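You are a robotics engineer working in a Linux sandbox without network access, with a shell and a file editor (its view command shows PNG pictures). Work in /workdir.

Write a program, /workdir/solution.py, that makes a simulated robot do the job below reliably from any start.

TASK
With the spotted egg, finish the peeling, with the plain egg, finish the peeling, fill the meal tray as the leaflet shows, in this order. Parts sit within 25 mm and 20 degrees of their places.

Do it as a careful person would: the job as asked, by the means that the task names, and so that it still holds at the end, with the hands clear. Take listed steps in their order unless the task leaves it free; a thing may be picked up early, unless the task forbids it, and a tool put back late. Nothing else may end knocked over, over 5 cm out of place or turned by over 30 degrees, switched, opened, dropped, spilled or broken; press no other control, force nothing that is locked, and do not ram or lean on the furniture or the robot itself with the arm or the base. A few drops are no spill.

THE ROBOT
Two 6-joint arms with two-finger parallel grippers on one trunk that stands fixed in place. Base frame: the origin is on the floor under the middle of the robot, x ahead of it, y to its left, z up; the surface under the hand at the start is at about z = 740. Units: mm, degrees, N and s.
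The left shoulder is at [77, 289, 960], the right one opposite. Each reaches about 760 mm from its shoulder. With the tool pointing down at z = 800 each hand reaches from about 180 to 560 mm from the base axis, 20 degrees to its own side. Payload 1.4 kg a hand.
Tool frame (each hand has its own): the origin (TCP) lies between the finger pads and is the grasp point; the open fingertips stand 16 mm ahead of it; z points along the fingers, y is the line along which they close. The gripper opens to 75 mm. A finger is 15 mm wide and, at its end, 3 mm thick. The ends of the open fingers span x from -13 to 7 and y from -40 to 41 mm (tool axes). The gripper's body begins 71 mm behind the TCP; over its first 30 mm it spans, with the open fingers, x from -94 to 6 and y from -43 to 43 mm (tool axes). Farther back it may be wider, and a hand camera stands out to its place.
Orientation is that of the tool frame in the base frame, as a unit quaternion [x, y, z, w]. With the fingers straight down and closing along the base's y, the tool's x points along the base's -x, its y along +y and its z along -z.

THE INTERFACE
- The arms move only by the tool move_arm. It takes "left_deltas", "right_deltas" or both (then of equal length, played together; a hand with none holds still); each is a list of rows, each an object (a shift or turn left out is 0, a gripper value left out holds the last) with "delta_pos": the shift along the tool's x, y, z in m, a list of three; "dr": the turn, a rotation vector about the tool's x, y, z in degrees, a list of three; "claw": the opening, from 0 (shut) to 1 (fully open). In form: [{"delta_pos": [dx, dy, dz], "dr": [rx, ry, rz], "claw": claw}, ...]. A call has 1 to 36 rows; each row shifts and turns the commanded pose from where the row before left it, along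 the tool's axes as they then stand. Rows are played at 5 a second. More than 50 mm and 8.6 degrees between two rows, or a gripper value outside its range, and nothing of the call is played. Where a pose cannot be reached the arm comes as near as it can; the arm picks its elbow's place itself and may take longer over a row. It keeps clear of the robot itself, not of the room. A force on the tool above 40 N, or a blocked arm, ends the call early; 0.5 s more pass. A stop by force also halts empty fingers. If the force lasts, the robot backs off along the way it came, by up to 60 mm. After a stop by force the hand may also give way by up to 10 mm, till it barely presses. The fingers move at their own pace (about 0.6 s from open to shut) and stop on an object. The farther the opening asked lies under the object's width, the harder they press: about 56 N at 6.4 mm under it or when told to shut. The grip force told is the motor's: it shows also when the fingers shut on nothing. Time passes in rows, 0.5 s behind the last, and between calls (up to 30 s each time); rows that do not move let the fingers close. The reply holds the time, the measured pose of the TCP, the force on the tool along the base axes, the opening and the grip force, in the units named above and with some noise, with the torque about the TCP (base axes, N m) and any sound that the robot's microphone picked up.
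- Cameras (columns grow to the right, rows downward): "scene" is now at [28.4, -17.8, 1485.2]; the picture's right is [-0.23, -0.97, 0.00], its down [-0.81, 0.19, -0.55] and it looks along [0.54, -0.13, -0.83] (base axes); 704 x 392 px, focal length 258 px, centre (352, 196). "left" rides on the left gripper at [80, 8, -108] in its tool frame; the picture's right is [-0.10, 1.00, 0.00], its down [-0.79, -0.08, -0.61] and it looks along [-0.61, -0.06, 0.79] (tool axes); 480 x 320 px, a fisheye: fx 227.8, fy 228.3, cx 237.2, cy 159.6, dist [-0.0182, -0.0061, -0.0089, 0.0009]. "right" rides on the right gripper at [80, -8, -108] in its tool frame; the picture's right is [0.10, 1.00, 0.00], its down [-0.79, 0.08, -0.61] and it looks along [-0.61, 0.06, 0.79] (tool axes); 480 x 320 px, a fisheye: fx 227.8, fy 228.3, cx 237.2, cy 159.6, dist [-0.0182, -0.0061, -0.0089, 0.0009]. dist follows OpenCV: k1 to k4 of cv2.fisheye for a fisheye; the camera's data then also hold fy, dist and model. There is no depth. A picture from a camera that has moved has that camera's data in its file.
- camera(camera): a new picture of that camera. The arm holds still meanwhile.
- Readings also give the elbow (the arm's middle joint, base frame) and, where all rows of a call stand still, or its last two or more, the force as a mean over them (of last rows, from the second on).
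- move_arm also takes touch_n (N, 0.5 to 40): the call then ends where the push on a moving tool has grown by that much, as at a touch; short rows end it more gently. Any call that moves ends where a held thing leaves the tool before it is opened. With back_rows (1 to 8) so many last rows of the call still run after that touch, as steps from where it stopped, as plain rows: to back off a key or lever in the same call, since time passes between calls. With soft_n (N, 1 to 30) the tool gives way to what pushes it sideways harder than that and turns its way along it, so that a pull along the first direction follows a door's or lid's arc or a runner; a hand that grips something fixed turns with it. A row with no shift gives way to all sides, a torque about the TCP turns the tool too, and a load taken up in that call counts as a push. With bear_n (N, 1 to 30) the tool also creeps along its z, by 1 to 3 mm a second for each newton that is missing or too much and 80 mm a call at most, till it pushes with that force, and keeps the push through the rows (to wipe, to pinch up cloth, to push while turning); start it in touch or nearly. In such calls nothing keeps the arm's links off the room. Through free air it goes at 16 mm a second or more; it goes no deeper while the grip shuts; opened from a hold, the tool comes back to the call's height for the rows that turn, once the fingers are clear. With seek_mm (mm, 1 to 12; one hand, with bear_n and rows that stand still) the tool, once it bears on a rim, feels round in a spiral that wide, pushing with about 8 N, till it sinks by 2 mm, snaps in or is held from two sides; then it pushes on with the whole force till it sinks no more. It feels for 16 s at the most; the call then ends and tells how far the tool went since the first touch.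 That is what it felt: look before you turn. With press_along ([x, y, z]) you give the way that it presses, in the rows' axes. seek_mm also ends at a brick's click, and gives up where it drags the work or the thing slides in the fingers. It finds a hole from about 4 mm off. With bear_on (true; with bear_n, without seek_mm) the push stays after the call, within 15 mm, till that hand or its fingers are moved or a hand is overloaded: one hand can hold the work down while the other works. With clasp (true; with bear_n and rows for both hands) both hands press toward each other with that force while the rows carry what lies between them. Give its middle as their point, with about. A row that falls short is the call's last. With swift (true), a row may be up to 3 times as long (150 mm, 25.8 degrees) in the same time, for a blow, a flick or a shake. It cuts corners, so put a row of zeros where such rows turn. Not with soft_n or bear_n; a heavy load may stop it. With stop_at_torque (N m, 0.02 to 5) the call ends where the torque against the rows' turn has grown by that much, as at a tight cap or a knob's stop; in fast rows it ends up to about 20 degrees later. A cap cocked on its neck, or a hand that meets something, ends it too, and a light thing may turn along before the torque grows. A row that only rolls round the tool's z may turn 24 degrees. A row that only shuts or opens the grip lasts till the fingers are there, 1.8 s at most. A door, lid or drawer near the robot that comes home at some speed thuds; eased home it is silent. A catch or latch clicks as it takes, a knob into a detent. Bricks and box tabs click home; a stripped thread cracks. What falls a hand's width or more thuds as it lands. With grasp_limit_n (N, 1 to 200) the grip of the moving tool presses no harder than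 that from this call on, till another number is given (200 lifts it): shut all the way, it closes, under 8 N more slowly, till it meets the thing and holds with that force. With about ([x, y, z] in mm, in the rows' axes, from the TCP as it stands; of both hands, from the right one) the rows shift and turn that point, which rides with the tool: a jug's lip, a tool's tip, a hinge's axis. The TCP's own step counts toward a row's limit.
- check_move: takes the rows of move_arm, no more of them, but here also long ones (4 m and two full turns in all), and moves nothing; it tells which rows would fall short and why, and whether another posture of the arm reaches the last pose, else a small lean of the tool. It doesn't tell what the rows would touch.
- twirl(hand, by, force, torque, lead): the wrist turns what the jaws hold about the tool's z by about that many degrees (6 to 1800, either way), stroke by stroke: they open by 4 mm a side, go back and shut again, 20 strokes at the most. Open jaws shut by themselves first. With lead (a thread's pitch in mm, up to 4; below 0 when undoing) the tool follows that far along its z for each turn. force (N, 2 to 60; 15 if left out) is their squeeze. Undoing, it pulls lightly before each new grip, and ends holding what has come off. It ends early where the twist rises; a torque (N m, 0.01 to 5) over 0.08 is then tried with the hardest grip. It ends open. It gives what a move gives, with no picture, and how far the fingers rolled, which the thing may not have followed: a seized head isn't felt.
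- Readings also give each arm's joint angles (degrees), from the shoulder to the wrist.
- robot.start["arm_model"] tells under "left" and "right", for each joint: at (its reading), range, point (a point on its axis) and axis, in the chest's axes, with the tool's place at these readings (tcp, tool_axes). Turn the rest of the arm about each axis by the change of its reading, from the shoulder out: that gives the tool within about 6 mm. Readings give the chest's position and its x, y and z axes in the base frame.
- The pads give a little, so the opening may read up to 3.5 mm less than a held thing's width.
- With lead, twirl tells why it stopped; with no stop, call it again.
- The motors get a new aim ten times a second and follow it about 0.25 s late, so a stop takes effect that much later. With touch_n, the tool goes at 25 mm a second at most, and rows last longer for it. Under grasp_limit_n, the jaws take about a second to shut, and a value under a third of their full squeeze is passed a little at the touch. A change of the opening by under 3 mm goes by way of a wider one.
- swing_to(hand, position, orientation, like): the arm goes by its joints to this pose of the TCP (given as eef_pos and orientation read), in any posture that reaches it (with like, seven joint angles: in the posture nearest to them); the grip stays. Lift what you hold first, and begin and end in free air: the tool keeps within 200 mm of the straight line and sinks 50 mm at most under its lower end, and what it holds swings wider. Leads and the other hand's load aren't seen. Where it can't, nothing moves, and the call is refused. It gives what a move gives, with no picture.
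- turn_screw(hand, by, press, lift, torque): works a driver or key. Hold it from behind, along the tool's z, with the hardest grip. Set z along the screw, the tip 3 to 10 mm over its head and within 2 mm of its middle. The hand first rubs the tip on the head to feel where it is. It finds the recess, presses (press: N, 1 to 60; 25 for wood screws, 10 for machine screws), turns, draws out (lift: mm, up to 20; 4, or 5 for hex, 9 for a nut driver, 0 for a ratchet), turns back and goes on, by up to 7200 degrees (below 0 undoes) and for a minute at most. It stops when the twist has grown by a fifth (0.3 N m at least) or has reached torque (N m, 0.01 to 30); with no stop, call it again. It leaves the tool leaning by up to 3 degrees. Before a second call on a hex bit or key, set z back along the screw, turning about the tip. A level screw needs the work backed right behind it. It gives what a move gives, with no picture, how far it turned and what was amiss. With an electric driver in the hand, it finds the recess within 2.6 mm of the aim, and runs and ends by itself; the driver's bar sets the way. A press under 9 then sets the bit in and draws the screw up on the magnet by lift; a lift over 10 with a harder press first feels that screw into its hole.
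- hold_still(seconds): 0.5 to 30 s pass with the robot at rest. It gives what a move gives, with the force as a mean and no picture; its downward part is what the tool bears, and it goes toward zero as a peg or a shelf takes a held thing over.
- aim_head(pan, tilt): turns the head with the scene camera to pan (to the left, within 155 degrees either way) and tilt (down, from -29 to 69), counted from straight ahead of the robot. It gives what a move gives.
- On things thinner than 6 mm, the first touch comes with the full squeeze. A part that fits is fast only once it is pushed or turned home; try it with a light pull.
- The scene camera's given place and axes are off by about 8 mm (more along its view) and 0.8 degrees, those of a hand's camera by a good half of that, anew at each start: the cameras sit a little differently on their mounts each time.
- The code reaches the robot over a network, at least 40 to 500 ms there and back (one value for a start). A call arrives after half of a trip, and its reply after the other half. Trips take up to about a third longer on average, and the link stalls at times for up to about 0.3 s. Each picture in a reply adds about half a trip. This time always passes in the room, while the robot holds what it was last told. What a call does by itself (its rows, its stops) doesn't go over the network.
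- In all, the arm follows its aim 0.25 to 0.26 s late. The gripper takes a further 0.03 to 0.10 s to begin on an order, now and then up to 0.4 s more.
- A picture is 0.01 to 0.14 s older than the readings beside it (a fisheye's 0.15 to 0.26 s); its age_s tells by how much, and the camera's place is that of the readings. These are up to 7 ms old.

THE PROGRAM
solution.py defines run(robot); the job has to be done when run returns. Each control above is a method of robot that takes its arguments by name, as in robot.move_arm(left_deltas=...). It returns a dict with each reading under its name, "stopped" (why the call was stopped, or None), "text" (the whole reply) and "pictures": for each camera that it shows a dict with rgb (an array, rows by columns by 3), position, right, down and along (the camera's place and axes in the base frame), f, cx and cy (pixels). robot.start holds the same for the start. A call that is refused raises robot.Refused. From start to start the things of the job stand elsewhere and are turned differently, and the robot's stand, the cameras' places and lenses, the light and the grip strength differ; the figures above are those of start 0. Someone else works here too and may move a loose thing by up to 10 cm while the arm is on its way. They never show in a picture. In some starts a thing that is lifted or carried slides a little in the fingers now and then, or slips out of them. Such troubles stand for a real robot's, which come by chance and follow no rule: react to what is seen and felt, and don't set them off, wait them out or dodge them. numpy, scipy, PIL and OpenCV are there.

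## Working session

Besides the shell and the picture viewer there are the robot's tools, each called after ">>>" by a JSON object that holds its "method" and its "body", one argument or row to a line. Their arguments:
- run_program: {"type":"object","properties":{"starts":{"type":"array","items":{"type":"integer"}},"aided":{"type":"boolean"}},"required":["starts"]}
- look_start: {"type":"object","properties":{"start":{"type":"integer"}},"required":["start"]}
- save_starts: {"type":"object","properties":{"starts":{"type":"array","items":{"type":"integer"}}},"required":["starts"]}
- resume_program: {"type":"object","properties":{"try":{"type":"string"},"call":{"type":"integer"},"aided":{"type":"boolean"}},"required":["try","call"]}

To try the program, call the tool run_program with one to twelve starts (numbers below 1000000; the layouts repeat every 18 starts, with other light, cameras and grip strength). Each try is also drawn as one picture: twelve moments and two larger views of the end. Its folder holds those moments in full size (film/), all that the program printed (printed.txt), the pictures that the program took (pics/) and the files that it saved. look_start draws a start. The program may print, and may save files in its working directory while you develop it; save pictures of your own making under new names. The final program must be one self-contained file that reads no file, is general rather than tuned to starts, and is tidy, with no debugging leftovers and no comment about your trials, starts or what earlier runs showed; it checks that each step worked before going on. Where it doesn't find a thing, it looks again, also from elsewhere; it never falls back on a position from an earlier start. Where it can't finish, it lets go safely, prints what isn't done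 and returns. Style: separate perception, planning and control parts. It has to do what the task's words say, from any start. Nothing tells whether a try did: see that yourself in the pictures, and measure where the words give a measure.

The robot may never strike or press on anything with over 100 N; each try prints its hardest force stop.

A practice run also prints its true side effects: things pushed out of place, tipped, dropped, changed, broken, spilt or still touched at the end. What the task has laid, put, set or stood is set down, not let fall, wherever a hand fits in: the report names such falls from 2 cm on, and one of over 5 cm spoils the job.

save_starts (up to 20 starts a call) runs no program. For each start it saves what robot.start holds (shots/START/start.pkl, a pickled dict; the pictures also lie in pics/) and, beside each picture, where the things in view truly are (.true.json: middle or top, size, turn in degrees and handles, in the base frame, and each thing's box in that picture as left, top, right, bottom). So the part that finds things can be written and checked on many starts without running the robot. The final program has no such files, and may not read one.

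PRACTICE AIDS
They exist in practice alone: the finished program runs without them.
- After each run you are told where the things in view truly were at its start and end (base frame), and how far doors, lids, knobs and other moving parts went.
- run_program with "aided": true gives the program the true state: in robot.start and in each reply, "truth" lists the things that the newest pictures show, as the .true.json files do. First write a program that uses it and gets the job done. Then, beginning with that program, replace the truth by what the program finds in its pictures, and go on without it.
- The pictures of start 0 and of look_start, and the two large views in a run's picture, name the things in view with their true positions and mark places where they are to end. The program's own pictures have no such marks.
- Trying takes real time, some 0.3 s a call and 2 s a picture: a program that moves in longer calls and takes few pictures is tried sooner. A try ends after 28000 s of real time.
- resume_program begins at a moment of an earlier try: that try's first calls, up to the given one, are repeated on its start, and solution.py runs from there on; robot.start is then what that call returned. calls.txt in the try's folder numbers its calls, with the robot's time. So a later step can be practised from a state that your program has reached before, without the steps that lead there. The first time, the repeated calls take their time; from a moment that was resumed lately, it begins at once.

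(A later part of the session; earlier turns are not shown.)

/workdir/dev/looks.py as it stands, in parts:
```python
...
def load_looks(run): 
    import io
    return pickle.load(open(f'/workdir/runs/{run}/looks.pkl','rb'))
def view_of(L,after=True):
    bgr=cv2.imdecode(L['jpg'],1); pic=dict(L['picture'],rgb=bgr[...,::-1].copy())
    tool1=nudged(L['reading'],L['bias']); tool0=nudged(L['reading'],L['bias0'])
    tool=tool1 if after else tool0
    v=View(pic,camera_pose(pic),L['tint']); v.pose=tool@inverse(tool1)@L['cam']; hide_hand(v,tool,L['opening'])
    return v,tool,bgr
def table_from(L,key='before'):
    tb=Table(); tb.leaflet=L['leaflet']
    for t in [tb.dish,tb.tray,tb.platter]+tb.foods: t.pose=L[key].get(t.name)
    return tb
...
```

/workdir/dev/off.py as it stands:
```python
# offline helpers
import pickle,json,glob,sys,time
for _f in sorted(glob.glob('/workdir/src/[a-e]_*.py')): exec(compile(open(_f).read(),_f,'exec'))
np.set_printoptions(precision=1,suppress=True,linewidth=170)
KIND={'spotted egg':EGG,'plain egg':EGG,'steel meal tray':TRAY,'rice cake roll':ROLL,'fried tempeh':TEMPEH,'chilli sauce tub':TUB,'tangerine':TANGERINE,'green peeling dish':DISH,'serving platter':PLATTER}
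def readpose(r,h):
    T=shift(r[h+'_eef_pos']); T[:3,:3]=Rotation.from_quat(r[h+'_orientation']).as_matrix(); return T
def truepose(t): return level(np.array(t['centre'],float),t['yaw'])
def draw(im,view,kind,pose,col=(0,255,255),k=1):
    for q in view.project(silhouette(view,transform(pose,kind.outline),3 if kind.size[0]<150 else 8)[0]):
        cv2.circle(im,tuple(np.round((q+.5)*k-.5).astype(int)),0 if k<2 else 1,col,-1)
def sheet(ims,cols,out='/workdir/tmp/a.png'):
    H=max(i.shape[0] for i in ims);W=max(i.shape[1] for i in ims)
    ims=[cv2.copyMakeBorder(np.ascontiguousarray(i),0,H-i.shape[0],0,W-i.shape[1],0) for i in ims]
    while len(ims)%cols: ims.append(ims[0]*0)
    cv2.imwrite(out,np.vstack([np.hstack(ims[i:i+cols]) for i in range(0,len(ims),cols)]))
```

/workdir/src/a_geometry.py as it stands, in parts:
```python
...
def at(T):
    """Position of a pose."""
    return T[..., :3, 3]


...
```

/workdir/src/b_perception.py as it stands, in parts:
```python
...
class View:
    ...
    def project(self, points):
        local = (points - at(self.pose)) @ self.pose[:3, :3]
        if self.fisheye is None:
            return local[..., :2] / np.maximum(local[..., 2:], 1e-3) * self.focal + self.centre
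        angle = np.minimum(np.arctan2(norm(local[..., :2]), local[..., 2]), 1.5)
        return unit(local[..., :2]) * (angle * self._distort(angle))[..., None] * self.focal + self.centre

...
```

```bash
cd /workdir && cut -c1-210 runs/019_start0/trace.txt
```

```text
  4 t7 survey cpu3.8 dish[551, 200] tray(8,16,0;0) plat(12,16,0;-0) firs(16,14,-0;-0) seco(16,14,-0;0) tub(12,15,0;0) spot(11,-64,0;44)~-4 plai(21,100,0;-9)~-4 temp(16,15,0;0) tang(13,16,0;0) leaflet [724.7  17
  7 t15 look#0 l[511, 210, 876](r459 c0 l13 t0) bias [-1.2  0.9  1.5] dish(-3,-1,0;-2) plai(-3,-2,0;-3)~-24 spot(0,-2,0;1)~-24 cpu0.9
  7 t15 plan cpu3.3 13.2 l[538, 217, 775](r485 c-20 l0 t10) -> l[562, 214, 774](r509 c-25 l53 t11) gap9
 10 t22 look#1 l[534, 208, 831](r483 c-18 l0 t10) bias [-1.8  0.9  0.7] dish(-2,-1,0;-2) spot(0,-2,0;-6)~-24 cpu0.5
 14 t27 look#2 l[535, 211, 799](r483 c-12 l-1 t10) bias [-1.1  1.2  0.8] dish(-1,1,0;-2) spot(1,1,0;0)~-23 cpu0.4
 17 t31 down l[540, 220, 774](r486 c-13 l0 t10) miss [ 1.3 -0.4  2.8 -0.1 -0.4 -0.1]
 21 t36 grip 15 l[540, 220, 771](r486 c-13 l-1 t9) opening 43.5 force 13.3
 25 t43 look#3 l[561, 205, 815](r510 c-32 l52 t3) bias [-2.5  0.2  1.9] dish(-0,2,0;-2) plai(1,-7,0;9)~-23 held spot(4,-3,0;4)~-5 [-3.2  0.3  3.6  0.2 -0.3 -1.7] cpu0.3
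 25 t43 area 0
 28 t50 scoured l[568, 203, 774](r516 c-36 l54 t10) miss [ 2.8 -1.3  2.1] opening 43.5
 31 t53 look#4 l[559, 205, 808](r508 c-32 l52 t3) bias [-3.   0.3  1.9] dish(-0,2,0;-1) plai(2,-7,0;-0)~-23 held spot(5,-4,1;7)~-6 [-0.8  0.   0.2  0.2  1.9 -1.9] cpu0.4
 31 t53 area 0
 35 t61 scoured l[566, 202, 774](r515 c-36 l54 t10) miss [ 1.1 -2.7  2.6] opening 43.6
 38 t64 look#5 l[557, 204, 808](r506 c-32 l52 t2) bias [-2.9  0.2  1.8] dish(0,2,0;-1) plai(2,-7,0;1)~-23 held spot(5,-3,1;8)~-4 same cpu0.4
 38 t64 area 1577
 41 t69 look#6 l[574, 234, 821](r518 c-46 l2 t14) bias [-2.   0.8  0.5] dish(-1,0,0;-2) held spot(4,-4,-4;-0)~-17 [ 1.1 -0.2  0.7  0.1  3.1  2.7] cpu0.2
 41 t69 area 333
 44 t76 scoured l[584, 238, 772](r527 c-46 l4 t14) miss [ 0.5  1.2 -3.7] opening 43.6
 47 t79 look#7 l[573, 235, 811](r517 c-47 l2 t13) bias [-2.2  0.8  0.2] dish(-0,0,0;-2) held spot(4,-4,-4;-1)~-19 [-0.1  0.2 -0.2  0.1  0.   1. ] cpu0.4
 47 t79 area 97
 50 t86 scoured l[583, 236, 776](r526 c-46 l4 t15) miss [-0.5 -0.8  0.3] opening 44.1
 54 t90 look#8 l[573, 232, 817](r517 c-46 l1 t13) bias [-2.   0.8  0.2] dish(-1,0,0;-2) held spot(4,-4,-4;-2)~-21 [ 0.1  0.2 -1.5  1.1 -2.4 -0.1] cpu0.3
 54 t90 area 106
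 57 t92 look#9 l[509, 210, 811](r457 c-54 l1 t20) bias [-2.7  0.9  0.2] dish(-1,-2,0;-2) held spot(3,-5,-6;-1)~-9 [-0.8 -0.2  0.7  0.5  1.4 -1.3] cpu0.2
 61 t97 down l[517, 213, 774](r465 c-54 l2 t21) miss [-1.8 -1.   1.8  0.1  0.6  0.2]
 64 t102 let go 59.2
 66 t103 look#10 l[496, 204, 831](r446 c-52 l2 t20) bias [-2.9  0.5  0. ] dish(-1,-2,0;-2) spot(1,-4,-2;-0)~11 plai(-1,-4,0;-1)~-25 cpu1.0
 66 t103 RUB spotted egg [1.  1.  0.5 0. ] up [-0.  -0.4 10. ]
 66 t103 plan cpu1.1 7.0 l[515, 209, 771](r463 c-46 l-1 t10) -> l[514, 212, 771](r462 c-46 l0 t9) gap9
 69 t107 look#11 l[505, 204, 829](r455 c-45 l-1 t10) bias [-2.   0.7 -0.3] dish(-1,1,0;-2) spot(2,-1,-2;-3)~12 plai(-1,-0,0;1)~-25 cpu1.0
 73 t112 look#12 l[511, 209, 799](r459 c-48 l-1 t9) bias [-2.   0.9 -0.2] dish(-0,1,0;-2) spot(2,-1,-2;2)~11 plai(-2,-1,0;0)~-22 cpu0.7
 74 t115 down l[513, 214, 771](r461 c-49 l-1 t9) miss [-1.5  1.  -0.3  0.3  0.4 -0.2]
 76 t118 grip 15 l[515, 214, 770](r463 c-49 l0 t10) opening 43.5 force 10.3
 80 t122 look#13 l[570, 235, 815](r514 c-65 l0 t9) bias [-2.   0.4 -0.5] dish(1,3,0;-2) held spot(3,-2,-4;0)~12 [-2.5 -0.3  2.4 -0.8 -1.6  1.5] cpu0.3
 80 t122 area 92
 83 t130 scoured l[578, 246, 771](r521 c-66 l-2 t10) miss [-1.1  3.2 -1.4] opening 43.5
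 86 t132 look#14 l[570, 238, 808](r513 c-65 l0 t9) bias [-2.3  0.5 -0.5] dish(0,1,0;-2) held spot(3,-5,-6;-2)~12 [-1.   0.4  1.4 -0.5 -1.8  2.2] cpu0.3
 86 t132 area 0
 91 t141 scoured l[580, 246, 775](r522 c-66 l-2 t10) miss [0.1 3.4 2.4] opening 43.5
 94 t144 look#15 l[570, 240, 810](r513 c-65 l0 t9) bias [-2.3  0.5 -0.5] dish(0,1,0;-2) held spot(4,-5,-6;-4)~13 [-0.3  0.1 -0.3 -0.5 -1.1  1.4] cpu0.2
 94 t144 area 0
 97 t146 look#16 l[520, 225, 814](r465 c-63 l-4 t10) bias [-3.   0.8 -0.5] dish(-0,-1,0;-2) held spot(3,-5,-7;-5)~12 [ 0.2  0.1  0.3 -0.4  0.4  0.9] cpu0.3
101 t152 down l[527, 225, 771](r473 c-63 l-3 t10) miss [-2.   0.5 -0.9  0.2  0.2  0.1]
104 t156 let go 58.8
106 t157 look#17 l[516, 223, 827](r462 c-63 l-4 t10) bias [-3.3  1.  -0.6] dish(-1,-0,0;-2) spot(2,-2,0;15)~-24 plai(-2,-0,0;2)~-23 cpu0.9
106 t157 RUB spotted egg [1. 1. 0. 0.] up [-0.2 -3.5  9.4]
106 t157 plan cpu0.1 1.3 l[535, 229, 766](r480 c-41 l2 t0) -> l[535, 229, 766](r480 c-41 l2 t0) gap9
109 t161 look#18 l[534, 229, 824](r479 c-41 l1 t0) bias [-1.7  1.  -0.2] dish(-1,3,0;-2) spot(2,1,0;13)~-24 cpu0.4
113 t164 look#19 l[536, 232, 797](r481 c-43 l1 t0) bias [-1.2  1.  -0.2] dish(-1,2,0;-2) spot(2,-0,0;14)~-24 cpu0.3
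116 t168 down l[537, 232, 778](r482 c-44 l2 t0) miss [ 2.   0.9 -0.  -0.2 -0.6  0.1]
121 t174 grip 2 l[534, 231, 777](r478 c-44 l1 t0) opening 44.4 force 6.3
129 t185 pressed 17.8 l[534, 233, 761](r479 c-44 l1 t0) opening 45.2
132 t190 let go 60.7
134 t190 look#20 l[531, 233, 821](r475 c-44 l1 t0) bias [-2.1  0.9 -0.2] dish(-2,0,0;-2) spot(2,-1,0;17)~-24 cpu0.9
134 t190 RUB spotted egg [0.3 0.3 0.  0. ] up [-0.3 -3.5  9.4]
134 t190 plan cpu0.1 6.4 l[533, 229, 766](r478 c-38 l2 t0) -> l[533, 229, 766](r478 c-38 l2 t0) gap9
137 t193 look#21 l[534, 230, 825](r478 c-39 l2 t0) bias [-1.7  1.  -0.1] dish(-2,1,0;-2) spot(3,-1,0;17)~-24 cpu0.8
141 t198 look#22 l[532, 229, 792](r477 c-38 l1 t0) bias [-1.4  0.9 -0.2] dish(-1,2,0;-2) spot(3,0,0;18)~-24 cpu0.7
143 t200 down l[535, 230, 781](r480 c-38 l2 t0) miss [ 1.  -0.8  3.5 -0.2 -0.2  0.2]
146 t208 grip 2 l[533, 231, 776](r478 c-39 l1 t0) opening 45.3 force 6.0
151 t214 pressed 15.8 l[533, 234, 761](r477 c-39 l2 t0) opening 43.0
154 t219 let go 58.5
156 t220 look#23 l[531, 234, 819](r475 c-39 l1 t0) bias [-1.8  0.9 -0.2] dish(-2,2,0;-2) spot(4,1,-1;19)~8 cpu0.9
156 t220 RUB spotted egg [-0.4 -0.4  0.   0. ] up [ 0.5 -0.2 10. ]
159 t224 look#24 l[499, 194, 872](r451 c0 l13 t0) bias [-2.2  1.   1. ] dish(-4,-2,0;-2) spot(3,-3,-1;4)~7 plai(-4,-2,0;-5)~-24 cpu1.0
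159 t224 PEELED
159 t224 plan cpu1.7 10.3 l[530, 139, 774](r496 c22 l0 t-19) -> l[558, 130, 774](r525 c14 l52 t-5) gap9
162 t229 look#25 l[528, 158, 830](r489 c20 l0 t-19) bias [-1.9  1.3  1.4] dish(-1,-0,0;-2) plai(-2,-1,0;-2)~-24 spot(3,-0,-1;5)~11 cpu0.9
166 t235 look#26 l[531, 144, 800](r496 c25 l-1 t-9) bias [-1.7  1.4  1.2] dish(-1,-3,0;-2) plai(-2,-3,0;-1)~-23 spot(4,-2,-1;-4)~8 cpu0.9
169 t239 down l[534, 136, 772](r501 c25 l0 t-10) miss [ 2.6 -0.2  0.9 -0.3 -0.6  0.3]
172 t243 grip 15 l[531, 136, 766](r498 c25 l-1 t-9) opening 43.6 force 13.6
176 t249 look#27 l[562, 130, 806](r530 c25 l51 t0) bias [-3.  -0.6  0.7] dish(0,-2,0;-2) spot(5,-0,-1;-14)~-9 held plai(1,-2,2;-5)~9 [-3.3  0.5 -0.2  1.6 -4.4  3.5] cpu1.0
176 t249 area 0
179 t258 scoured l[563, 123, 768](r533 c26 l50 t0) miss [ 4.8 -3.6  2.5] opening 43.7
182 t260 look#28 l[562, 126, 799](r531 c26 l51 t0) bias [-3.1 -0.6  0.8] dish(1,-0,0;-2) held plai(1,0,2;-5)~8 same cpu1.3
182 t260 area 0
186 t269 scoured l[564, 126, 768](r533 c26 l50 t0) miss [ 6.3 -0.6  2.5] opening 43.1
189 t272 look#29 l[562, 130, 801](r530 c25 l51 t0) bias [-2.8 -0.7  0.7] dish(1,-0,0;-2) held plai(1,1,3;-1)~7 [-0.8  0.3 -1.3  2.9 -0.6 -1.8] cpu1.6
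189 t272 area 601
192 t278 look#30 l[531, 166, 813](r489 c47 l-3 t-8) bias [-1.6  1.   1.7] dish(-2,-1,0;-2) held plai(1,-0,-3;-2)~-23 [ 0.6 -0.6  2.8 -0.3  7.8  0.4] cpu0.2
192 t278 area 0
195 t286 scoured l[531, 157, 765](r491 c47 l3 t1) miss [-2.2 -1.9 -2.9] opening 43.0
198 t289 look#31 l[527, 164, 804](r486 c47 l-3 t-7) bias [-2.1  1.1  1.7] dish(-2,-1,0;-2) held plai(2,-1,-4;-3)~-25 [-0.1 -0.3 -1.   1.8 -0.3  1.1] cpu0.3
198 t289 area 0
202 t298 scoured l[529, 158, 764](r489 c47 l3 t1) miss [-3.8 -1.1 -3.1] opening 43.0
206 t301 look#32 l[528, 167, 807](r486 c47 l-3 t-7) bias [-2.   1.1  1.8] dish(-2,-1,0;-2) held plai(2,-0,-4;-5)~-26 [-0.2  0.   0.4  1.6 -0.1  1.3] cpu0.3
206 t301 area 0
209 t304 look#33 l[504, 149, 814](r469 c49 l4 t7) bias [-1.7  1.   1.1] dish(-3,-4,0;-2) held plai(-0,-1,-4;-5)~-5 [-0.2  0.1 -0.1 -0.8 -0.4 -1. ] cpu0.3
212 t308 down l[498, 147, 765](r463 c49 l3 t7) miss [-0.7 -2.2  0.4  0.1 -0.2 -0.2]
215 t313 let go 58.5
217 t314 look#34 l[500, 141, 824](r467 c49 l3 t8) bias [-2.4  1.3  1.1] dish(-3,-4,0;-2) plai(-3,-1,0;1)~-23 cpu0.2
217 t314 RUB plain egg [1.  1.  0.5 0. ] up [-0.3 -3.4  9.4]
217 t314 plan cpu0.7 6.6 l[497, 152, 771](r461 c51 l0 t-9) -> l[510, 143, 771](r477 c52 l0 t0) gap9
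220 t317 look#35 l[490, 160, 824](r452 c51 l-2 t-8) bias [-2.1  1.3  2. ] dish(-3,-2,0;-2) plai(-2,-0,0;2)~-24 cpu0.3
223 t320 look#36 l[496, 159, 803](r458 c51 l0 t-10) bias [-1.6  1.1  1.9] dish(-2,-2,0;-2) plai(-1,-0,0;2)~-23 cpu0.4
224 t322 down l[497, 155, 772](r460 c52 l-1 t-10) miss [-1.1  1.4  0.8 -0.2  0.   0.1]
226 t326 grip 15 l[497, 154, 770](r460 c52 l-1 t-10) opening 43.5 force 9.9
230 t330 look#37 l[510, 154, 818](r473 c51 l1 t0) bias [-1.4  1.1  1.4] dish(-3,-4,0;-2) held plai(-1,-2,-3;2)~-2 [-0.5  0.1  2.7 -0.8  3.1  1.4] cpu0.2
233 t332 look#38 l[533, 156, 819](r494 c50 l3 t0) bias [-1.8  1.   1.4] dish(-1,-1,0;-2) spot(3,0,-1;-3)~8 held plai(1,0,-4;-0)~-1 [-0.4 -0.3  0.5 -0.5 -0.2  2.5] cpu0.4
233 t332 area 0
236 t339 scoured l[534, 161, 770](r493 c49 l3 t0) miss [-0.6  1.4 -2.7] opening 43.5
239 t342 look#39 l[532, 160, 809](r491 c50 l2 t0) bias [-2.1  1.   1.4] dish(-2,-3,0;-2) held plai(-0,-2,-3;-0)~-0 [ 0.6 -0.1 -0.8 -0.5 -0.6  0.3] cpu0.2
239 t342 area 0
241 t348 scoured l[535, 158, 776](r495 c50 l4 t0) miss [ 0.9 -1.9  2.9] opening 43.5
244 t351 look#40 l[534, 156, 817](r495 c50 l3 t0) bias [-2.3  0.9  1.5] dish(-1,-3,0;-2) spot(3,-1,-1;-5)~9 held plai(1,-2,-3;-1)~2 [-0.8 -0.1 -1.3 -1.6 -0.2  0. ] cpu0.4
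244 t351 area 0
247 t353 look#41 l[506, 149, 815](r470 c52 l2 t-2) bias [-2.   1.1  1.6] dish(-2,-4,0;-2) held plai(1,-2,-3;-2)~-1 [-0.1  0.   0.5 -0.5  0.3  0.8] cpu0.2
253 t360 down l[509, 140, 769](r476 c53 l3 t-4) miss [ 0.6 -1.1 -1.1 -0.2 -0.2 -0. ]
256 t364 let go 59.0
258 t365 look#42 l[506, 141, 827](r473 c53 l3 t-4) bias [-2.2  1.1  1.6] dish(-2,-3,0;-2) plai(-1,-2,0;-1)~-24 cpu0.4
258 t365 RUB plain egg [1. 1. 0. 0.] up [-0.2 -3.4  9.4]
258 t365 plan cpu0.1 0.4 l[508, 145, 766](r474 c47 l2 t0) -> l[508, 145, 766](r474 c47 l2 t0) gap9
261 t368 look#43 l[509, 146, 824](r474 c47 l2 t0) bias [-1.9  1.3  1.4] dish(-2,-3,0;-2) plai(-2,-2,0;2)~-24 cpu0.4
264 t370 look#44 l[508, 145, 796](r474 c49 l2 t0) bias [-1.8  1.2  1.5] dish(-2,-3,0;-2) plai(-1,-2,0;1)~-23 cpu0.4
265 t372 down l[508, 146, 778](r474 c49 l1 t0) miss [ 0.2  1.5 -0.3  0.1  0.1 -0.1]
267 t376 grip 2 l[507, 145, 774](r473 c49 l1 t0) opening 43.1 force 5.9
272 t383 pressed 11.3 l[505, 145, 763](r471 c50 l2 t0) opening 46.7
275 t387 let go 62.2
277 t388 look#45 l[502, 146, 819](r468 c50 l1 t0) bias [-2.4  1.3  1.5] dish(-2,-3,0;-2) plai(-2,-2,-1;2)~-25 cpu0.6
277 t388 RUB plain egg [0. 0. 0. 0.] up [-0.4 -3.6  9.3]
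280 t392 look#46 l[497, 186, 873](r451 c0 l15 t0) bias [-2.1  1.   1. ] dish(-3,1,0;-2) plai(-1,1,-1;1)~-28 spot(4,-1,-1;7)~9 cpu0.7
280 t392 PEELED
280 t392 end pics 48 cpu 49
```

```bash
cd /workdir && cat dev/dish.py dev/looks.py; python dev/dish.py 4 PEELED runs/019_start0 runs/019_start1 runs/019_start5 runs/019_start6
```

```text
# dish.py cols run...: the looks that follow each rub, as dish crops
exec(open('/workdir/dev/looks.py').read().split("if __name__")[0])
import re
ims=[]
for run in sys.argv[3:]:
    Ls=load_looks(run); T=open(f'/workdir/runs/{run}/trace.txt').read().split('\n'); last=None
    for l in T:
        m=re.search(r'look#(\d+)',l)
        if m: last=int(m[1])
        if re.search(sys.argv[2],l):
            L=Ls[last]; v,tool,bgr=view_of(L); tb=table_from(L,'after')
            g=ground_grid(at(tb.dish.pose)-5*Z,(100,115),.72)[::-1,::-1]; p=v.project(g).astype(np.float32)
            im=cv2.remap(bgr,p[...,0],p[...,1],cv2.INTER_CUBIC); cv2.putText(im,'%s:%d %s'%(run.split('t')[-1],last,l.split(' ',3)[-1][:22]),(2,12),0,.45,(255,255,255),1); ims.append(im)
sheet(ims,int(sys.argv[1]))
exec(open('/workdir/dev/off.py').read())
def load_looks(run): 
    import io
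    return pickle.load(open(f'/workdir/runs/{run}/looks.pkl','rb'))
def view_of(L,after=True):
    bgr=cv2.imdecode(L['jpg'],1); pic=dict(L['picture'],rgb=bgr[...,::-1].copy())
    tool1=nudged(L['reading'],L['bias']); tool0=nudged(L['reading'],L['bias0'])
    tool=tool1 if after else tool0
    v=View(pic,camera_pose(pic),L['tint']); v.pose=tool@inverse(tool1)@L['cam']; hide_hand(v,tool,L['opening'])
    return v,tool,bgr
def table_from(L,key='before'):
    tb=Table(); tb.leaflet=L['leaflet']
    for t in [tb.dish,tb.tray,tb.platter]+tb.foods: t.pose=L[key].get(t.name)
    return tb
def named(tb,n): return next(t for t in [tb.dish,tb.tray,tb.platter]+tb.foods if t.name==n)
def overlay(L,crop=None,k=1,label='',tb=None,shown=None,v=None):
    v0,tool,bgr=view_of(L); v=v or v0; tb=tb or table_from(L,'after'); shown=L['shown'] if shown is None else shown
    im=cv2.resize(bgr,None,fx=k,fy=k,interpolation=cv2.INTER_CUBIC)
    for t in tb.things:
        if gap_to(t,at(tool))<200:
            col=(0,255,255) if t.name in shown else (255,255,0) if t.name==L['held'] else (0,0,255)
            draw(im,v,t.kind,t.pose,col,k)
            if t.kind is EGG:
                P,N=on_egg(np.array([0,0,0,0.]),np.array([10,45,80,110.])); P=transform(t.pose,P); N=transform(attitude(t.pose),N)
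                for q,n,p in zip(v.project(P),N,P):
                    if dot(n,at(v.pose)-p)>0: cv2.circle(im,tuple(np.round((q+.5)*k-.5).astype(int)),2,(255,0,0),-1)
    if crop is not None:
        c=v.project(at(named(tb,crop[0]).pose)); h=crop[1]
        im=cv2.copyMakeBorder(im,*[int(400*k)]*4,0); x,y=((c.clip(-100,600)+400)*k).astype(int); h=int(h*k); im=im[y-h:y+h,x-h:x+h].copy()
    cv2.putText(im,label,(3,14),0,.5,(255,255,255),1); return im
if __name__=='__main__' and len(sys.argv)>3 and sys.argv[0].endswith('looks.py'):
    Ls=load_looks(sys.argv[1]); cols=int(sys.argv[2]); k=float(sys.argv[3]); crop=None if sys.argv[4]=='-' else (sys.argv[4].split(':')[0],int(sys.argv[4].split(':')[1]))
    sheet([overlay(Ls[int(i)],crop,k,i) for i in sys.argv[5:]],cols)Traceback (most recent call last):
  File "/workdir/dev/dish.py", line 6, in <module>
    Ls=load_looks(run); T=open(f'/workdir/runs/{run}/trace.txt').read().split('\n'); last=None
  File "<string>", line 4, in load_looks
FileNotFoundError: [Errno 2] No such file or directory: '/workdir/runs/runs/019_start0/looks.pkl'
```

```bash
cd /workdir && python dev/dish.py 4 PEELED 019_start0 019_start1 019_start5 019_start6; grep -v "^.* look#" runs/019_start6/trace.txt | cut -c1-170 | grep -v " down \| let go"
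```

```text
  4 t7 survey cpu3.5 dish(10,1,0;0) tray(7,-4,0;-1) plat[577, -230] firs(4,-4,-0;0) seco(5,-3,-0;-1) tub(3,-4,0;0) spot(14,3,0;74)~-4 plai(13,-1,0;18)~-4 temp(6,-4,0;0) t
  7 t15 plan cpu1.8 10.2 l[536, 369, 771](r481 c-19 l0 t10) -> l[563, 380, 771](r509 c-19 l52 t0) gap9
 21 t39 grip 15 l[536, 370, 771](r481 c-23 l-1 t9) opening 43.5 force 13.3
 25 t46 area 0
 27 t54 scoured l[565, 384, 772](r511 c-23 l53 t1) miss [ 5.1  1.7 -0. ] opening 43.5
 30 t57 area 0
 33 t66 scoured l[565, 383, 773](r511 c-23 l53 t1) miss [4.9 1.1 1.7] opening 43.1
 36 t69 area 1485
 39 t74 area 0
 42 t83 scoured l[578, 339, 774](r519 c-41 l3 t16) miss [-1.5  0.5 -1.8] opening 43.1
 45 t86 area 0
 48 t95 scoured l[580, 337, 775](r521 c-40 l3 t17) miss [ 0.3 -1.2 -1. ] opening 43.3
 51 t98 area 0
 65 t118 RUB spotted egg [1.  1.  0.5 0. ] up [ 0.3 -0.  10. ]
 65 t118 plan cpu1.0 5.6 l[505, 362, 770](r449 c-43 l17 t0) -> l[575, 343, 770](r517 c-40 l15 t0) gap9
 76 t137 grip 15 l[505, 362, 767](r449 c-43 l17 t0) opening 43.5 force 12.8
 80 t142 area 0
 83 t151 scoured l[580, 342, 764](r521 c-40 l16 t0) miss [ 0.1 -1.  -2.4] opening 43.4
 86 t155 area 0
 90 t164 scoured l[577, 344, 765](r518 c-40 l16 t-1) miss [-2.8  0.7 -1.2] opening 43.0
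 93 t168 area 0
104 t184 RUB spotted egg [1. 1. 0. 0.] up [-0.4 -3.5  9.4]
104 t184 plan cpu0.1 0.7 l[510, 387, 766](r458 c-47 l2 t0) -> l[510, 387, 766](r458 c-47 l2 t0) gap9
117 t204 grip 2 l[510, 384, 778](r457 c-45 l1 t0) opening 42.7 force 6.6
124 t215 pressed 11.4 l[509, 385, 763](r456 c-45 l2 t1) opening 46.8
129 t221 RUB spotted egg [0. 0. 0. 0.] up [ 0.3 -3.4  9.4]
132 t226 PEELED
132 t226 plan cpu1.6 10.2 l[534, 289, 775](r473 c14 l-1 t-10) -> l[562, 296, 774](r501 c13 l53 t0) gap9
144 t248 grip 15 l[531, 286, 771](r470 c12 l-1 t-9) opening 43.6 force 12.7
148 t255 area 0
151 t265 scoured l[574, 310, 771](r514 c9 l48 t2) miss [6.1 0.4 2.7] opening 43.6
154 t268 area 0
157 t277 scoured l[575, 312, 771](r514 c9 l48 t1) miss [6.7 2.4 3.1] opening 43.6
160 t280 area 0
174 t303 RUB plain egg [1.  1.  0.5 0.5] up [-0.3 -3.5  9.4]
174 t303 plan cpu1.6 9.2 l[522, 294, 771](r461 c-2 l-1 t10) -> l[564, 305, 771](r503 c-4 l52 t0) gap9
186 t324 grip 15 l[520, 296, 765](r459 c-3 l-1 t9) opening 43.6 force 11.5
190 t332 area 0
193 t340 scoured l[574, 315, 767](r514 c-4 l54 t2) miss [4.4 1.2 0.9] opening 43.5
196 t344 area 0
200 t353 scoured l[572, 316, 766](r512 c-4 l53 t2) miss [2.8 1.9 0.2] opening 43.5
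203 t357 area 0
209 t366 area 0
213 t376 scoured l[565, 328, 769](r505 c-31 l6 t3) miss [-0.4  1.   2.3] opening 42.8
216 t380 area 621
229 t398 RUB plain egg [1. 1. 0. 0.] up [-0.3 -3.4  9.4]
229 t398 plan cpu0.1 0.3 l[521, 289, 766](r460 c-26 l2 t0) -> l[521, 289, 766](r460 c-26 l2 t0) gap9
241 t417 grip 2 l[520, 291, 775](r459 c-25 l1 t0) opening 43.1 force 6.7
248 t428 pressed 16.5 l[519, 291, 760](r459 c-25 l2 t0) opening 42.9
253 t435 RUB plain egg [0.3 0.3 0.  0. ] up [-0.6 -3.4  9.4]
253 t435 plan cpu0.1 6.2 l[519, 290, 766](r459 c-26 l2 t0) -> l[519, 290, 766](r459 c-26 l2 t0) gap9
266 t455 grip 2 l[520, 290, 777](r460 c-27 l2 t0) opening 43.5 force 3.4
272 t463 pressed 14.2 l[520, 289, 763](r460 c-28 l3 t0) opening 43.3
277 t470 RUB plain egg [-0.3 -0.3  0.   0. ] up [-0.5 -3.3  9.4]
280 t474 PEELED
280 t474 end pics 47 cpu 55
```

View /workdir/tmp/a.png

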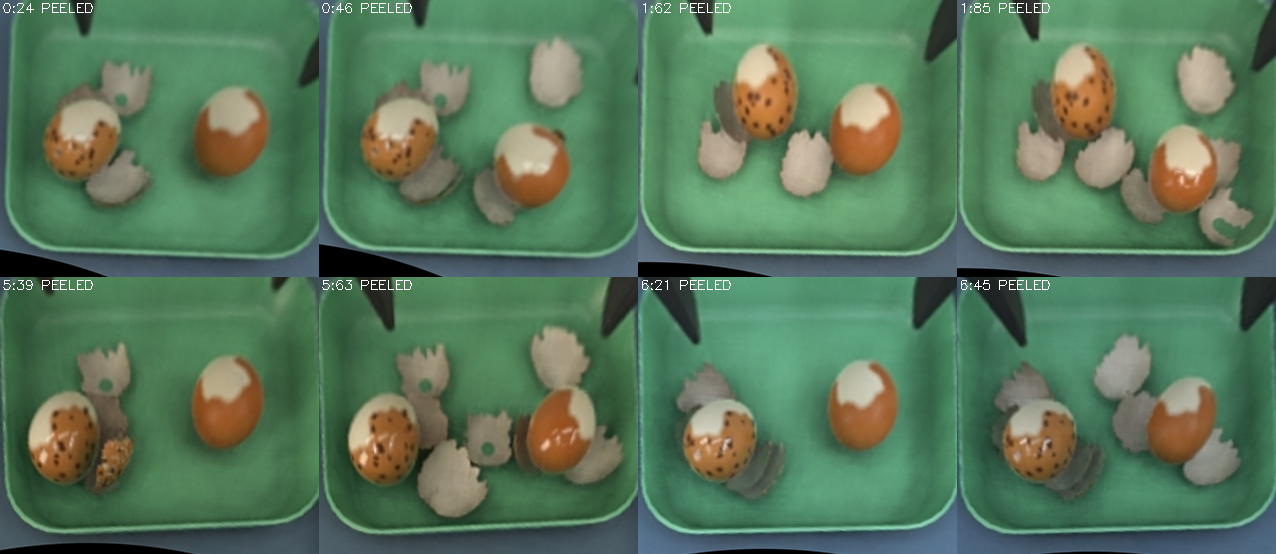

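```bash
cd /workdir && sed -n 1,95p runs/019_start5/trace.txt | cut -c1-175 | grep -v " down \| let go" | sed 's/bias \[[^]]*\]//; s/dish([^)]*)//'
```

```text
  3 t4 survey cpu3.6  tray(0,-5,0;-0) plat(4,-12,0;-0) firs(10,-13,-0;-0) seco(11,-13,-0;-0) tub(8,-15,0;0) spot(7,-1,0;43)~-4 plai(7,-3,0;17)~-4 temp(6,-12,0;2)
  6 t12 look#0 l[501, 282, 871](r441 c0 l12 t0)   spot(-3,0,0;6)~-23 plai(1,0,0;1)~-23 cpu0.8
  6 t12 plan cpu1.3 10.2 l[535, 320, 771](r474 c-12 l0 t10) -> l[561, 314, 771](r501 c0 l52 t0) gap9
 10 t17 look#1 l[533, 311, 828](r473 c-10 l0 t8)   spot(-1,-1,0;3)~-23 cpu0.4
 15 t22 look#2 l[536, 315, 800](r475 c-14 l0 t9)   spot(-1,1,0;5)~-23 cpu0.4
 18 t27 grip 15 l[536, 321, 768](r476 c-15 l-1 t10) opening 43.5 force 12.4
 22 t34 look#3 l[562, 313, 801](r502 c-1 l50 t3)   plai(3,-1,0;1)~-23 held spot(2,2,0;6)~-1 [-2.6  0.8  3.3 -1.7 -1.5 -0.7] cpu0.4
 22 t34 area 0
 25 t41 scoured l[562, 320, 769](r501 c-2 l51 t3) miss [2.9 0.5 0.5] opening 43.5
 28 t43 look#4 l[560, 317, 795](r500 c-2 l49 t3)   plai(3,-3,0;3)~-22 held spot(3,1,-1;6)~-0 [-1.4  0.1  1.7 -0.4  0.3 -0.5] cpu0.3
 28 t43 area 0
 31 t50 scoured l[558, 317, 770](r498 c-1 l50 t3) miss [-0.1 -1.8  0.8] opening 43.5
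 34 t52 look#5 l[560, 313, 798](r499 c-1 l49 t3)   plai(3,-3,0;4)~-21 held spot(5,1,-1;7)~-2 [-0.7  0.1  1.9 -0.6  1.3 -0.8] cpu0.3
 34 t52 area 0
 37 t57 look#6 l[557, 296, 826](r496 c-25 l0 t9)   plai(3,-2,0;5)~-23 held spot(2,-1,-4;5)~-22 [ 2.8 -0.7 -3.1  0.8  2.6  2. ] cpu0.4
 37 t57 area 0
 43 t67 scoured l[565, 306, 774](r505 c-25 l2 t9) miss [-0.7  0.8  2.2] opening 43.5
 46 t70 look#7 l[557, 298, 827](r496 c-25 l0 t9)   plai(3,-2,0;5)~-23 held spot(2,-1,-4;4)~-24 [ 0.3 -0.3 -0.1  0.5 -0.1  0.5] cpu0.3
 46 t70 area 0
 49 t77 scoured l[565, 306, 772](r505 c-26 l2 t10) miss [-0.4  0.6  0.4] opening 43.8
 52 t80 look#8 l[556, 297, 821](r495 c-25 l0 t9)   plai(3,-2,0;6)~-23 held spot(-0,-1,-3;4)~-26 [ 0.3 -0.1 -2.2  1.9 -0.2 -1.5] cpu0.5
 52 t80 area 0
 55 t82 look#9 l[523, 309, 812](r463 c-26 l1 t9)   held spot(-1,1,-4;5)~-26 [ 0.3  0.  -0.5  0.9  0.4 -0.7] cpu0.2
 65 t94 look#10 l[513, 312, 825](r453 c-27 l1 t11)   spot(-2,-0,-2;6)~10 cpu0.6
 65 t94 RUB spotted egg [1.  1.  0.5 0.5] up [ 0.2 -0.4 10. ]
 65 t94 plan cpu1.3 8.7 l[518, 312, 771](r458 c-24 l-6 t0) -> l[566, 311, 772](r505 c-45 l52 t-4) gap9
 68 t98 look#11 l[515, 312, 825](r454 c-25 l-6 t0)   spot(-3,2,-2;-0)~10 cpu0.5
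 75 t105 look#12 l[519, 315, 803](r458 c-31 l-6 t0)   spot(-3,-0,-2;3)~10 cpu0.4
 82 t114 grip 15 l[520, 312, 774](r459 c-30 l-6 t0) opening 43.4 force 10.1
 86 t121 look#13 l[559, 309, 813](r498 c-40 l48 t3)   plai(1,0,0;3)~-23 held spot(-1,3,0;-0)~6 [-2.4  0.4  0.4  0.5 -1.5  0.9] cpu0.5
 86 t121 area 263
 90 t129 scoured l[563, 315, 775](r503 c-41 l48 t4) miss [ 1.6 -0.3  1.1] opening 43.4
 93 t131 look#14 l[556, 311, 805](r496 c-41 l48 t3)   plai(1,-1,0;3)~-23 held spot(-1,1,0;0)~6 [-0.5 -0.2 -0.1 -0.2  0.5 -0.2] cpu0.5
 93 t131 area 230
 96 t139 scoured l[567, 314, 776](r507 c-41 l49 t5) miss [ 5.6 -2.   1.8] opening 43.4
 99 t141 look#15 l[559, 309, 808](r498 c-40 l47 t3)   plai(1,-1,0;2)~-23 held spot(0,-0,1;-0)~10 [-1.7  0.4  0.4 -0.2 -2.3 -0. ] cpu0.5
 99 t141 area 1784
102 t147 look#16 l[569, 347, 822](r511 c-72 l-12 t11)   held spot(-1,-0,-6;1)~24 [ 0.3 -0.2  3.3 -0.   4.6  0.7] cpu0.2
102 t147 area 0
106 t155 scoured l[582, 352, 777](r524 c-72 l-9 t11) miss [-1.4  3.8 -1.1] opening 43.4
109 t157 look#17 l[569, 348, 815](r511 c-72 l-12 t10)   held spot(0,0,-6;1)~24 [-0.  -0.1  0.2  0.1  0.1  0.7] cpu0.2
109 t157 area 0
112 t165 scoured l[580, 350, 774](r522 c-72 l-9 t11) miss [-3.1  1.6 -4.3] opening 43.4
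115 t167 look#18 l[568, 348, 812](r509 c-72 l-11 t10)   held spot(-0,-0,-6;1)~23 [ 0.   0.1 -0.2  0.6  0.   0.1] cpu0.2
115 t167 area 0
118 t170 look#19 l[527, 324, 821](r467 c-69 l-9 t2)   held spot(-2,-1,-7;-0)~13 [ 0.4 -0.  -0.4  0.2  0.1  0.8] cpu0.3
127 t181 look#20 l[515, 322, 837](r455 c-69 l-9 t2)   spot(-1,1,-3;9)~23 plai(1,5,0;6)~-23 cpu0.9
127 t181 RUB spotted egg [1. 1. 0. 0.] up [-0.5  3.   9.5]
127 t181 plan cpu0.1 0.7 l[516, 317, 766](r456 c-53 l-1 t0) -> l[516, 317, 766](r456 c-53 l-1 t0) gap9
130 t184 look#21 l[516, 317, 826](r455 c-53 l-1 t0)   spot(-1,3,-3;17)~25 plai(1,6,0;0)~-24 cpu0.6
134 t188 look#22 l[516, 318, 795](r456 c-46 l-2 t0)   spot(-2,2,-3;4)~25 cpu0.3
138 t193 grip 2 l[514, 318, 775](r454 c-46 l-1 t0) opening 44.3 force 5.1
144 t201    >> ['stopped in row 2 (left hand): the held thing left the tool; the commanded pose is now the measured one']
144 t201 SETBACK the left arm stopped: stopped in row 2 (left hand): the held thing left the tool; the commanded pose is now the measured one
147 t206 plan cpu0.1 6.3 l[515, 318, 766](r455 c-58 l-1 t0) -> l[515, 318, 766](r455 c-58 l-1 t0) gap9
150 t208 look#23 l[515, 320, 816](r455 c-58 l-1 t0)   spot(-1,1,-3;15)~34 plai(1,4,0;5)~-23 cpu0.8
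150 t208 SETBACK no way to grip the spotted egg
153 t213 plan cpu0.0 None
153 t213 plan cpu0.7 6.1 l[510, 312, 769](r450 c61 l35 t0) -> l[499, 342, 771](r441 c44 l-3 t0) gap8
156 t220 look#24 l[510, 314, 824](r450 c60 l34 t2)   spot(4,2,-3;-3)~19 plai(6,1,0;-1)~-23 cpu0.7
159 t224 look#25 l[513, 315, 821](r453 c43 l28 t0)   spot(4,4,-3;-7)~16 plai(6,3,0;1)~-23 cpu1.2
163 t229 look#26 l[515, 317, 803](r455 c38 l29 t0)   spot(5,3,-3;-7)~14 plai(6,2,0;-0)~-24 cpu1.2
167 t236 grip 8 l[515, 317, 769](r455 c39 l29 t0) opening 54.1 force 6.7
171 t241 look#27 l[498, 340, 818](r440 c48 l8 t-2)   plai(7,5,0;5)~-22 held spot(3,6,-2;-6)~5 [-1.9 -0.1 -2.1 -0.7  2.1  4. ] cpu0.4
179 t251 look#28 l[501, 343, 827](r443 c48 l13 t-3)   spot(2,5,-1;4)~-45 plai(7,5,0;4)~-23 cpu1.1
179 t251 RUB spotted egg [1. 1. 0. 0.] up [-0.3 -6.6  7.5]
179 t251 plan cpu0.0 None
179 t251 plan cpu1.3 11.2 l[525, 363, 775](r469 c71 l5 t0) -> l[508, 340, 772](r449 c47 l35 t-9) gap9
182 t256 look#29 l[525, 363, 832](r469 c71 l4 t0)   spot(3,6,-1;-1)~-28 cpu0.4
188 t262 look#30 l[526, 362, 798](r470 c67 l10 t0)   spot(4,4,-1;-5)~-27 cpu0.4
193 t269 grip 8 l[526, 361, 772](r470 c67 l11 t0) opening 55.4 force 10.8
197 t275 look#31 l[502, 334, 807](r443 c55 l48 t-5)   plai(8,0,0;-14)~-25 held spot(1,-0,1;-5)~-22 same cpu0.5
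205 t285 look#32 l[504, 332, 834](r445 c55 l50 t-12)   spot(3,8,-2;13)~37 cpu1.7
205 t285 RUB spotted egg [1. 1. 0. 0.] up [ 0.3 -9.8 -1.9]
205 t285 plan cpu0.0 None
205 t285 plan cpu1.8 11.9 l[517, 351, 772](r459 c63 l41 t0) -> l[526, 344, 774](r467 c86 l-28 t0) gap8
208 t290 look#33 l[518, 350, 832](r460 c63 l40 t0)   MISSING spotted egg cpu1.1
208 t290 SETBACK the spotted egg is not where it was expected
214 t300 survey cpu3.9  tray(0,-5,0;-0) plat(4,-12,0;-0) firs(10,-13,-0;-0) seco(11,-13,-0;-0) tub(8,-15,0;0) spot(7,10,-2;14)~37 plai(9,10,0;-15)~-25 temp(6,-12
```

```bash
cd /workdir && grep -v "^.* look#" runs/019_start1/trace.txt | cut -c1-130 | grep -v " down \| let go" | sed -n 2,75p
```

```text
  6 t14 plan cpu2.6 12.0 l[535, 269, 771](r476 c-7 l-1 t10) -> l[561, 263, 771](r502 c5 l52 t0) gap9
 19 t38 grip 15 l[536, 272, 770](r477 c-8 l0 t10) opening 43.9 force 11.6
 23 t45 area 0
 26 t54 scoured l[574, 254, 771](r516 c-6 l55 t1) miss [ 3.5 -1.6  0.3] opening 43.9
 29 t57 area 0
 32 t66 scoured l[575, 254, 771](r516 c-6 l55 t1) miss [ 3.9 -1.6  0.8] opening 43.9
 35 t69 area 0
 38 t75 area 0
 41 t84 scoured l[578, 251, 771](r520 c-30 l9 t11) miss [3.4 1.5 0.5] opening 43.7
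 44 t87 area 0
 47 t96 scoured l[574, 248, 769](r516 c-29 l8 t10) miss [-0.9 -1.7 -1.6] opening 43.3
 50 t100 area 0
 61 t116 RUB spotted egg [1.  1.  0.5 0.5] up [-0.3 -8.7  4.9]
 61 t116 plan cpu1.5 9.5 l[532, 273, 771](r472 c-47 l0 t9) -> l[581, 256, 771](r522 c-57 l52 t0) gap9
 73 t139 grip 15 l[528, 275, 770](r469 c-41 l-1 t9) opening 43.9 force 11.1
 77 t146 SETBACK no room to set the spotted egg down
 88 t166 plan cpu1.6 10.9 l[554, 275, 774](r495 c-24 l-1 t20) -> l[567, 277, 774](r507 c-16 l50 t6) gap9
100 t190 grip 15 l[553, 278, 771](r493 c-19 l-1 t19) opening 43.1 force 14.7
104 t197 SETBACK no room to set the spotted egg down
114 t214 plan cpu3.9 None
114 t214 plan cpu1.6 8.9 l[573, 246, 772](r516 c93 l41 t-10) -> l[526, 268, 774](r466 c104 l-29 t-4) gap8
137 t271 grip 8 l[578, 255, 769](r519 c107 l-25 t0) opening 53.8 force 10.8
152 t298 RUB spotted egg [1.  1.  0.5 0.5] up [ 0.1 -9.8 -1.8]
152 t298 plan cpu6.7 13.6 l[543, 293, 771](r483 c-21 l0 t10) -> l[579, 277, 771](r519 c-1 l52 t11) gap9
164 t335 grip 15 l[541, 294, 776](r480 c-17 l0 t10) opening 43.7 force 13.8
168 t342 area 263
171 t351 scoured l[574, 265, 775](r514 c-10 l55 t19) miss [ 3.5 -0.9  0.3] opening 43.7
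174 t355 area 306
177 t364 scoured l[572, 265, 775](r513 c-9 l54 t20) miss [ 1.7 -0.9 -0.1] opening 43.7
180 t367 area 338
194 t390 RUB spotted egg [1. 1. 0. 0.] up [-0.4  6.4 -7.7]
194 t390 plan cpu0.0 None
194 t390 plan cpu0.8 3.9 l[549, 260, 771](r490 c89 l-6 t0) -> l[534, 277, 769](r474 c86 l32 t-1) gap8
206 t415 grip 8 l[547, 261, 768](r488 c76 l0 t0) opening 55.8 force 8.9
221 t438 RUB spotted egg [1. 1. 0. 0.] up [ -0.4  -0.1 -10. ]
221 t438 plan cpu0.1 1.5 l[533, 269, 766](r473 c0 l2 t0) -> l[533, 269, 766](r473 c0 l2 t0) gap9
234 t460 grip 2 l[528, 266, 775](r468 c-11 l1 t0) opening 43.2 force 4.4
240 t469 pressed 14.6 l[526, 265, 761](r467 c-11 l2 t0) opening 43.4
245 t476 RUB spotted egg [0.4 0.4 0.  0. ] up [-0.1  8.7 -5. ]
245 t476 plan cpu0.0 None
245 t476 plan cpu1.0 7.5 l[527, 266, 775](r467 c64 l-6 t0) -> l[554, 253, 771](r495 c77 l43 t0) gap8
258 t502 grip 8 l[530, 260, 771](r471 c65 l-6 t0) opening 54.5 force 7.7
272 t524 RUB spotted egg [0.4 0.4 0.  0. ] up [-0.6  6.4 -7.6]
272 t524 plan cpu0.0 None
272 t524 plan cpu0.9 5.8 l[567, 261, 771](r508 c76 l5 t0) -> l[566, 260, 769](r507 c75 l35 t-3) gap8
282 t542 grip 8 l[569, 262, 771](r510 c79 l4 t0) opening 55.7 force 11.6
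295 t561 RUB spotted egg [0.4 0.4 0.  0. ] up [-0.8 -8.7 -4.8]
295 t561 plan cpu0.0 None
295 t561 plan cpu0.8 6.3 l[566, 261, 769](r507 c80 l29 t0) -> l[568, 267, 771](r508 c94 l-22 t-2) gap8
309 t587 grip 8 l[566, 267, 770](r506 c72 l-19 t-9) opening 53.8 force 10.4
321 t607 RUB spotted egg [0.4 0.4 0.  0. ] up [-0.6 -2.9  9.5]
321 t607 plan cpu0.0 2.4 l[568, 265, 765](r509 c9 l10 t0) -> l[568, 265, 765](r509 c9 l10 t0) gap9
331 t625 grip 2 l[565, 264, 774](r506 c6 l9 t0) opening 43.3 force 5.9
337 t634 pressed 14.2 l[567, 263, 761](r508 c6 l11 t0) opening 43.0
342 t641 RUB spotted egg [-0.2 -0.2  0.   0. ] up [-0.5 -3.3  9.4]
345 t645 PEELED
345 t645 plan cpu4.3 16.5 l[540, 195, 775](r491 c2 l5 t-10) -> l[569, 187, 774](r521 c8 l55 t11) gap9
361 t676 grip 15 l[541, 192, 779](r492 c4 l5 t-9) opening 44.3 force 14.1
365 t683 area 0
368 t692 scoured l[574, 184, 778](r527 c10 l55 t13) miss [ 4.  -0.4  1.9] opening 44.3
371 t696 area 0
374 t705 scoured l[573, 183, 777](r525 c10 l55 t12) miss [ 2.3 -0.5  1.8] opening 44.3
377 t708 area 0
380 t715 area 0
384 t725 scoured l[583, 185, 779](r535 c22 l13 t-15) miss [ 4.6 -3.7  5.5] opening 44.2
387 t728 area 218
397 t744 RUB plain egg [1.  1.  0.  0.5] up [-0.2  0.7 10. ]
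397 t744 plan cpu1.1 12.0 l[514, 186, 775](r468 c39 l-6 t-10) -> l[513, 183, 775](r467 c40 l54 t0) gap9
409 t764 grip 15 l[514, 185, 771](r468 c42 l-7 t-10) opening 43.6 force 12.6
413 t771 area 0
416 t780 scoured l[522, 183, 773](r476 c43 l48 t1) miss [ 3.3 -0.2  0.4] opening 43.6
419 t783 area 0
424 t794 scoured l[523, 185, 775](r476 c43 l48 t2) miss [4.1 2.1 2.3] opening 43.6
427 t797 area 1267
```

```bash
cd /workdir && cat > dev/crops.py <<'EOF'
# crops.py cols scale half run:id,id... : raw crops round the spotted/plain egg that is held or wanted
exec(open('/workdir/dev/looks.py').read().split("if __name__")[0])
ims=[]; k=float(sys.argv[2]); h=int(sys.argv[3])
for a in sys.argv[4:]:
    run,ids=a.split(':'); Ls=load_looks(run)
    for i in ids.split(','):
        L=Ls[int(i)]; v,tool,bgr=view_of(L); tb=table_from(L,'after')
        c=v.project(at(tool)-20*Z); im=cv2.copyMakeBorder(bgr,*[300]*4,0); x,y=(c+300).astype(int); im=cv2.resize(im[y-h:y+h,x-int(1.2*h):x+int(1.2*h)],None,fx=k,fy=k,interpolation=cv2.INTER_CUBIC)
        cv2.putText(im,run.split('t')[-1]+':'+i,(3,14),0,.5,(255,255,255),1); ims.append(im)
sheet(ims,int(sys.argv[1]))
EOF
python dev/crops.py 5 1.15 110 019_start1:3,5,6,7,8,9,10,11 019_start5:3,5,8,9,10,13,15; grep -n "look#\(9\|10\|11\) " runs/019_start1/trace.txt | cut -c1-200
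```

```text
24: 53 t104 look#9 l[528, 273, 809](r468 c-31 l12 t4) bias [-0.1  1.4 -0.5] dish(-1,4,0;1) held spot(-1,1,-1;5)~-33 [-0.1 -0.1  0.3 -0.   1.2 -1. ] cpu0.2
27: 61 t116 look#10 l[518, 277, 824](r458 c-32 l13 t4) bias [-0.3  1.4 -0.5] dish(-1,2,0;1) spot(-2,2,-1;-9)~-17 cpu0.7
30: 64 t122 look#11 l[524, 268, 826](r464 c-46 l0 t9) bias [-0.4  1.1 -0.5] dish(-1,3,0;1) spot(-4,3,-1;-3)~-16 cpu0.6
```

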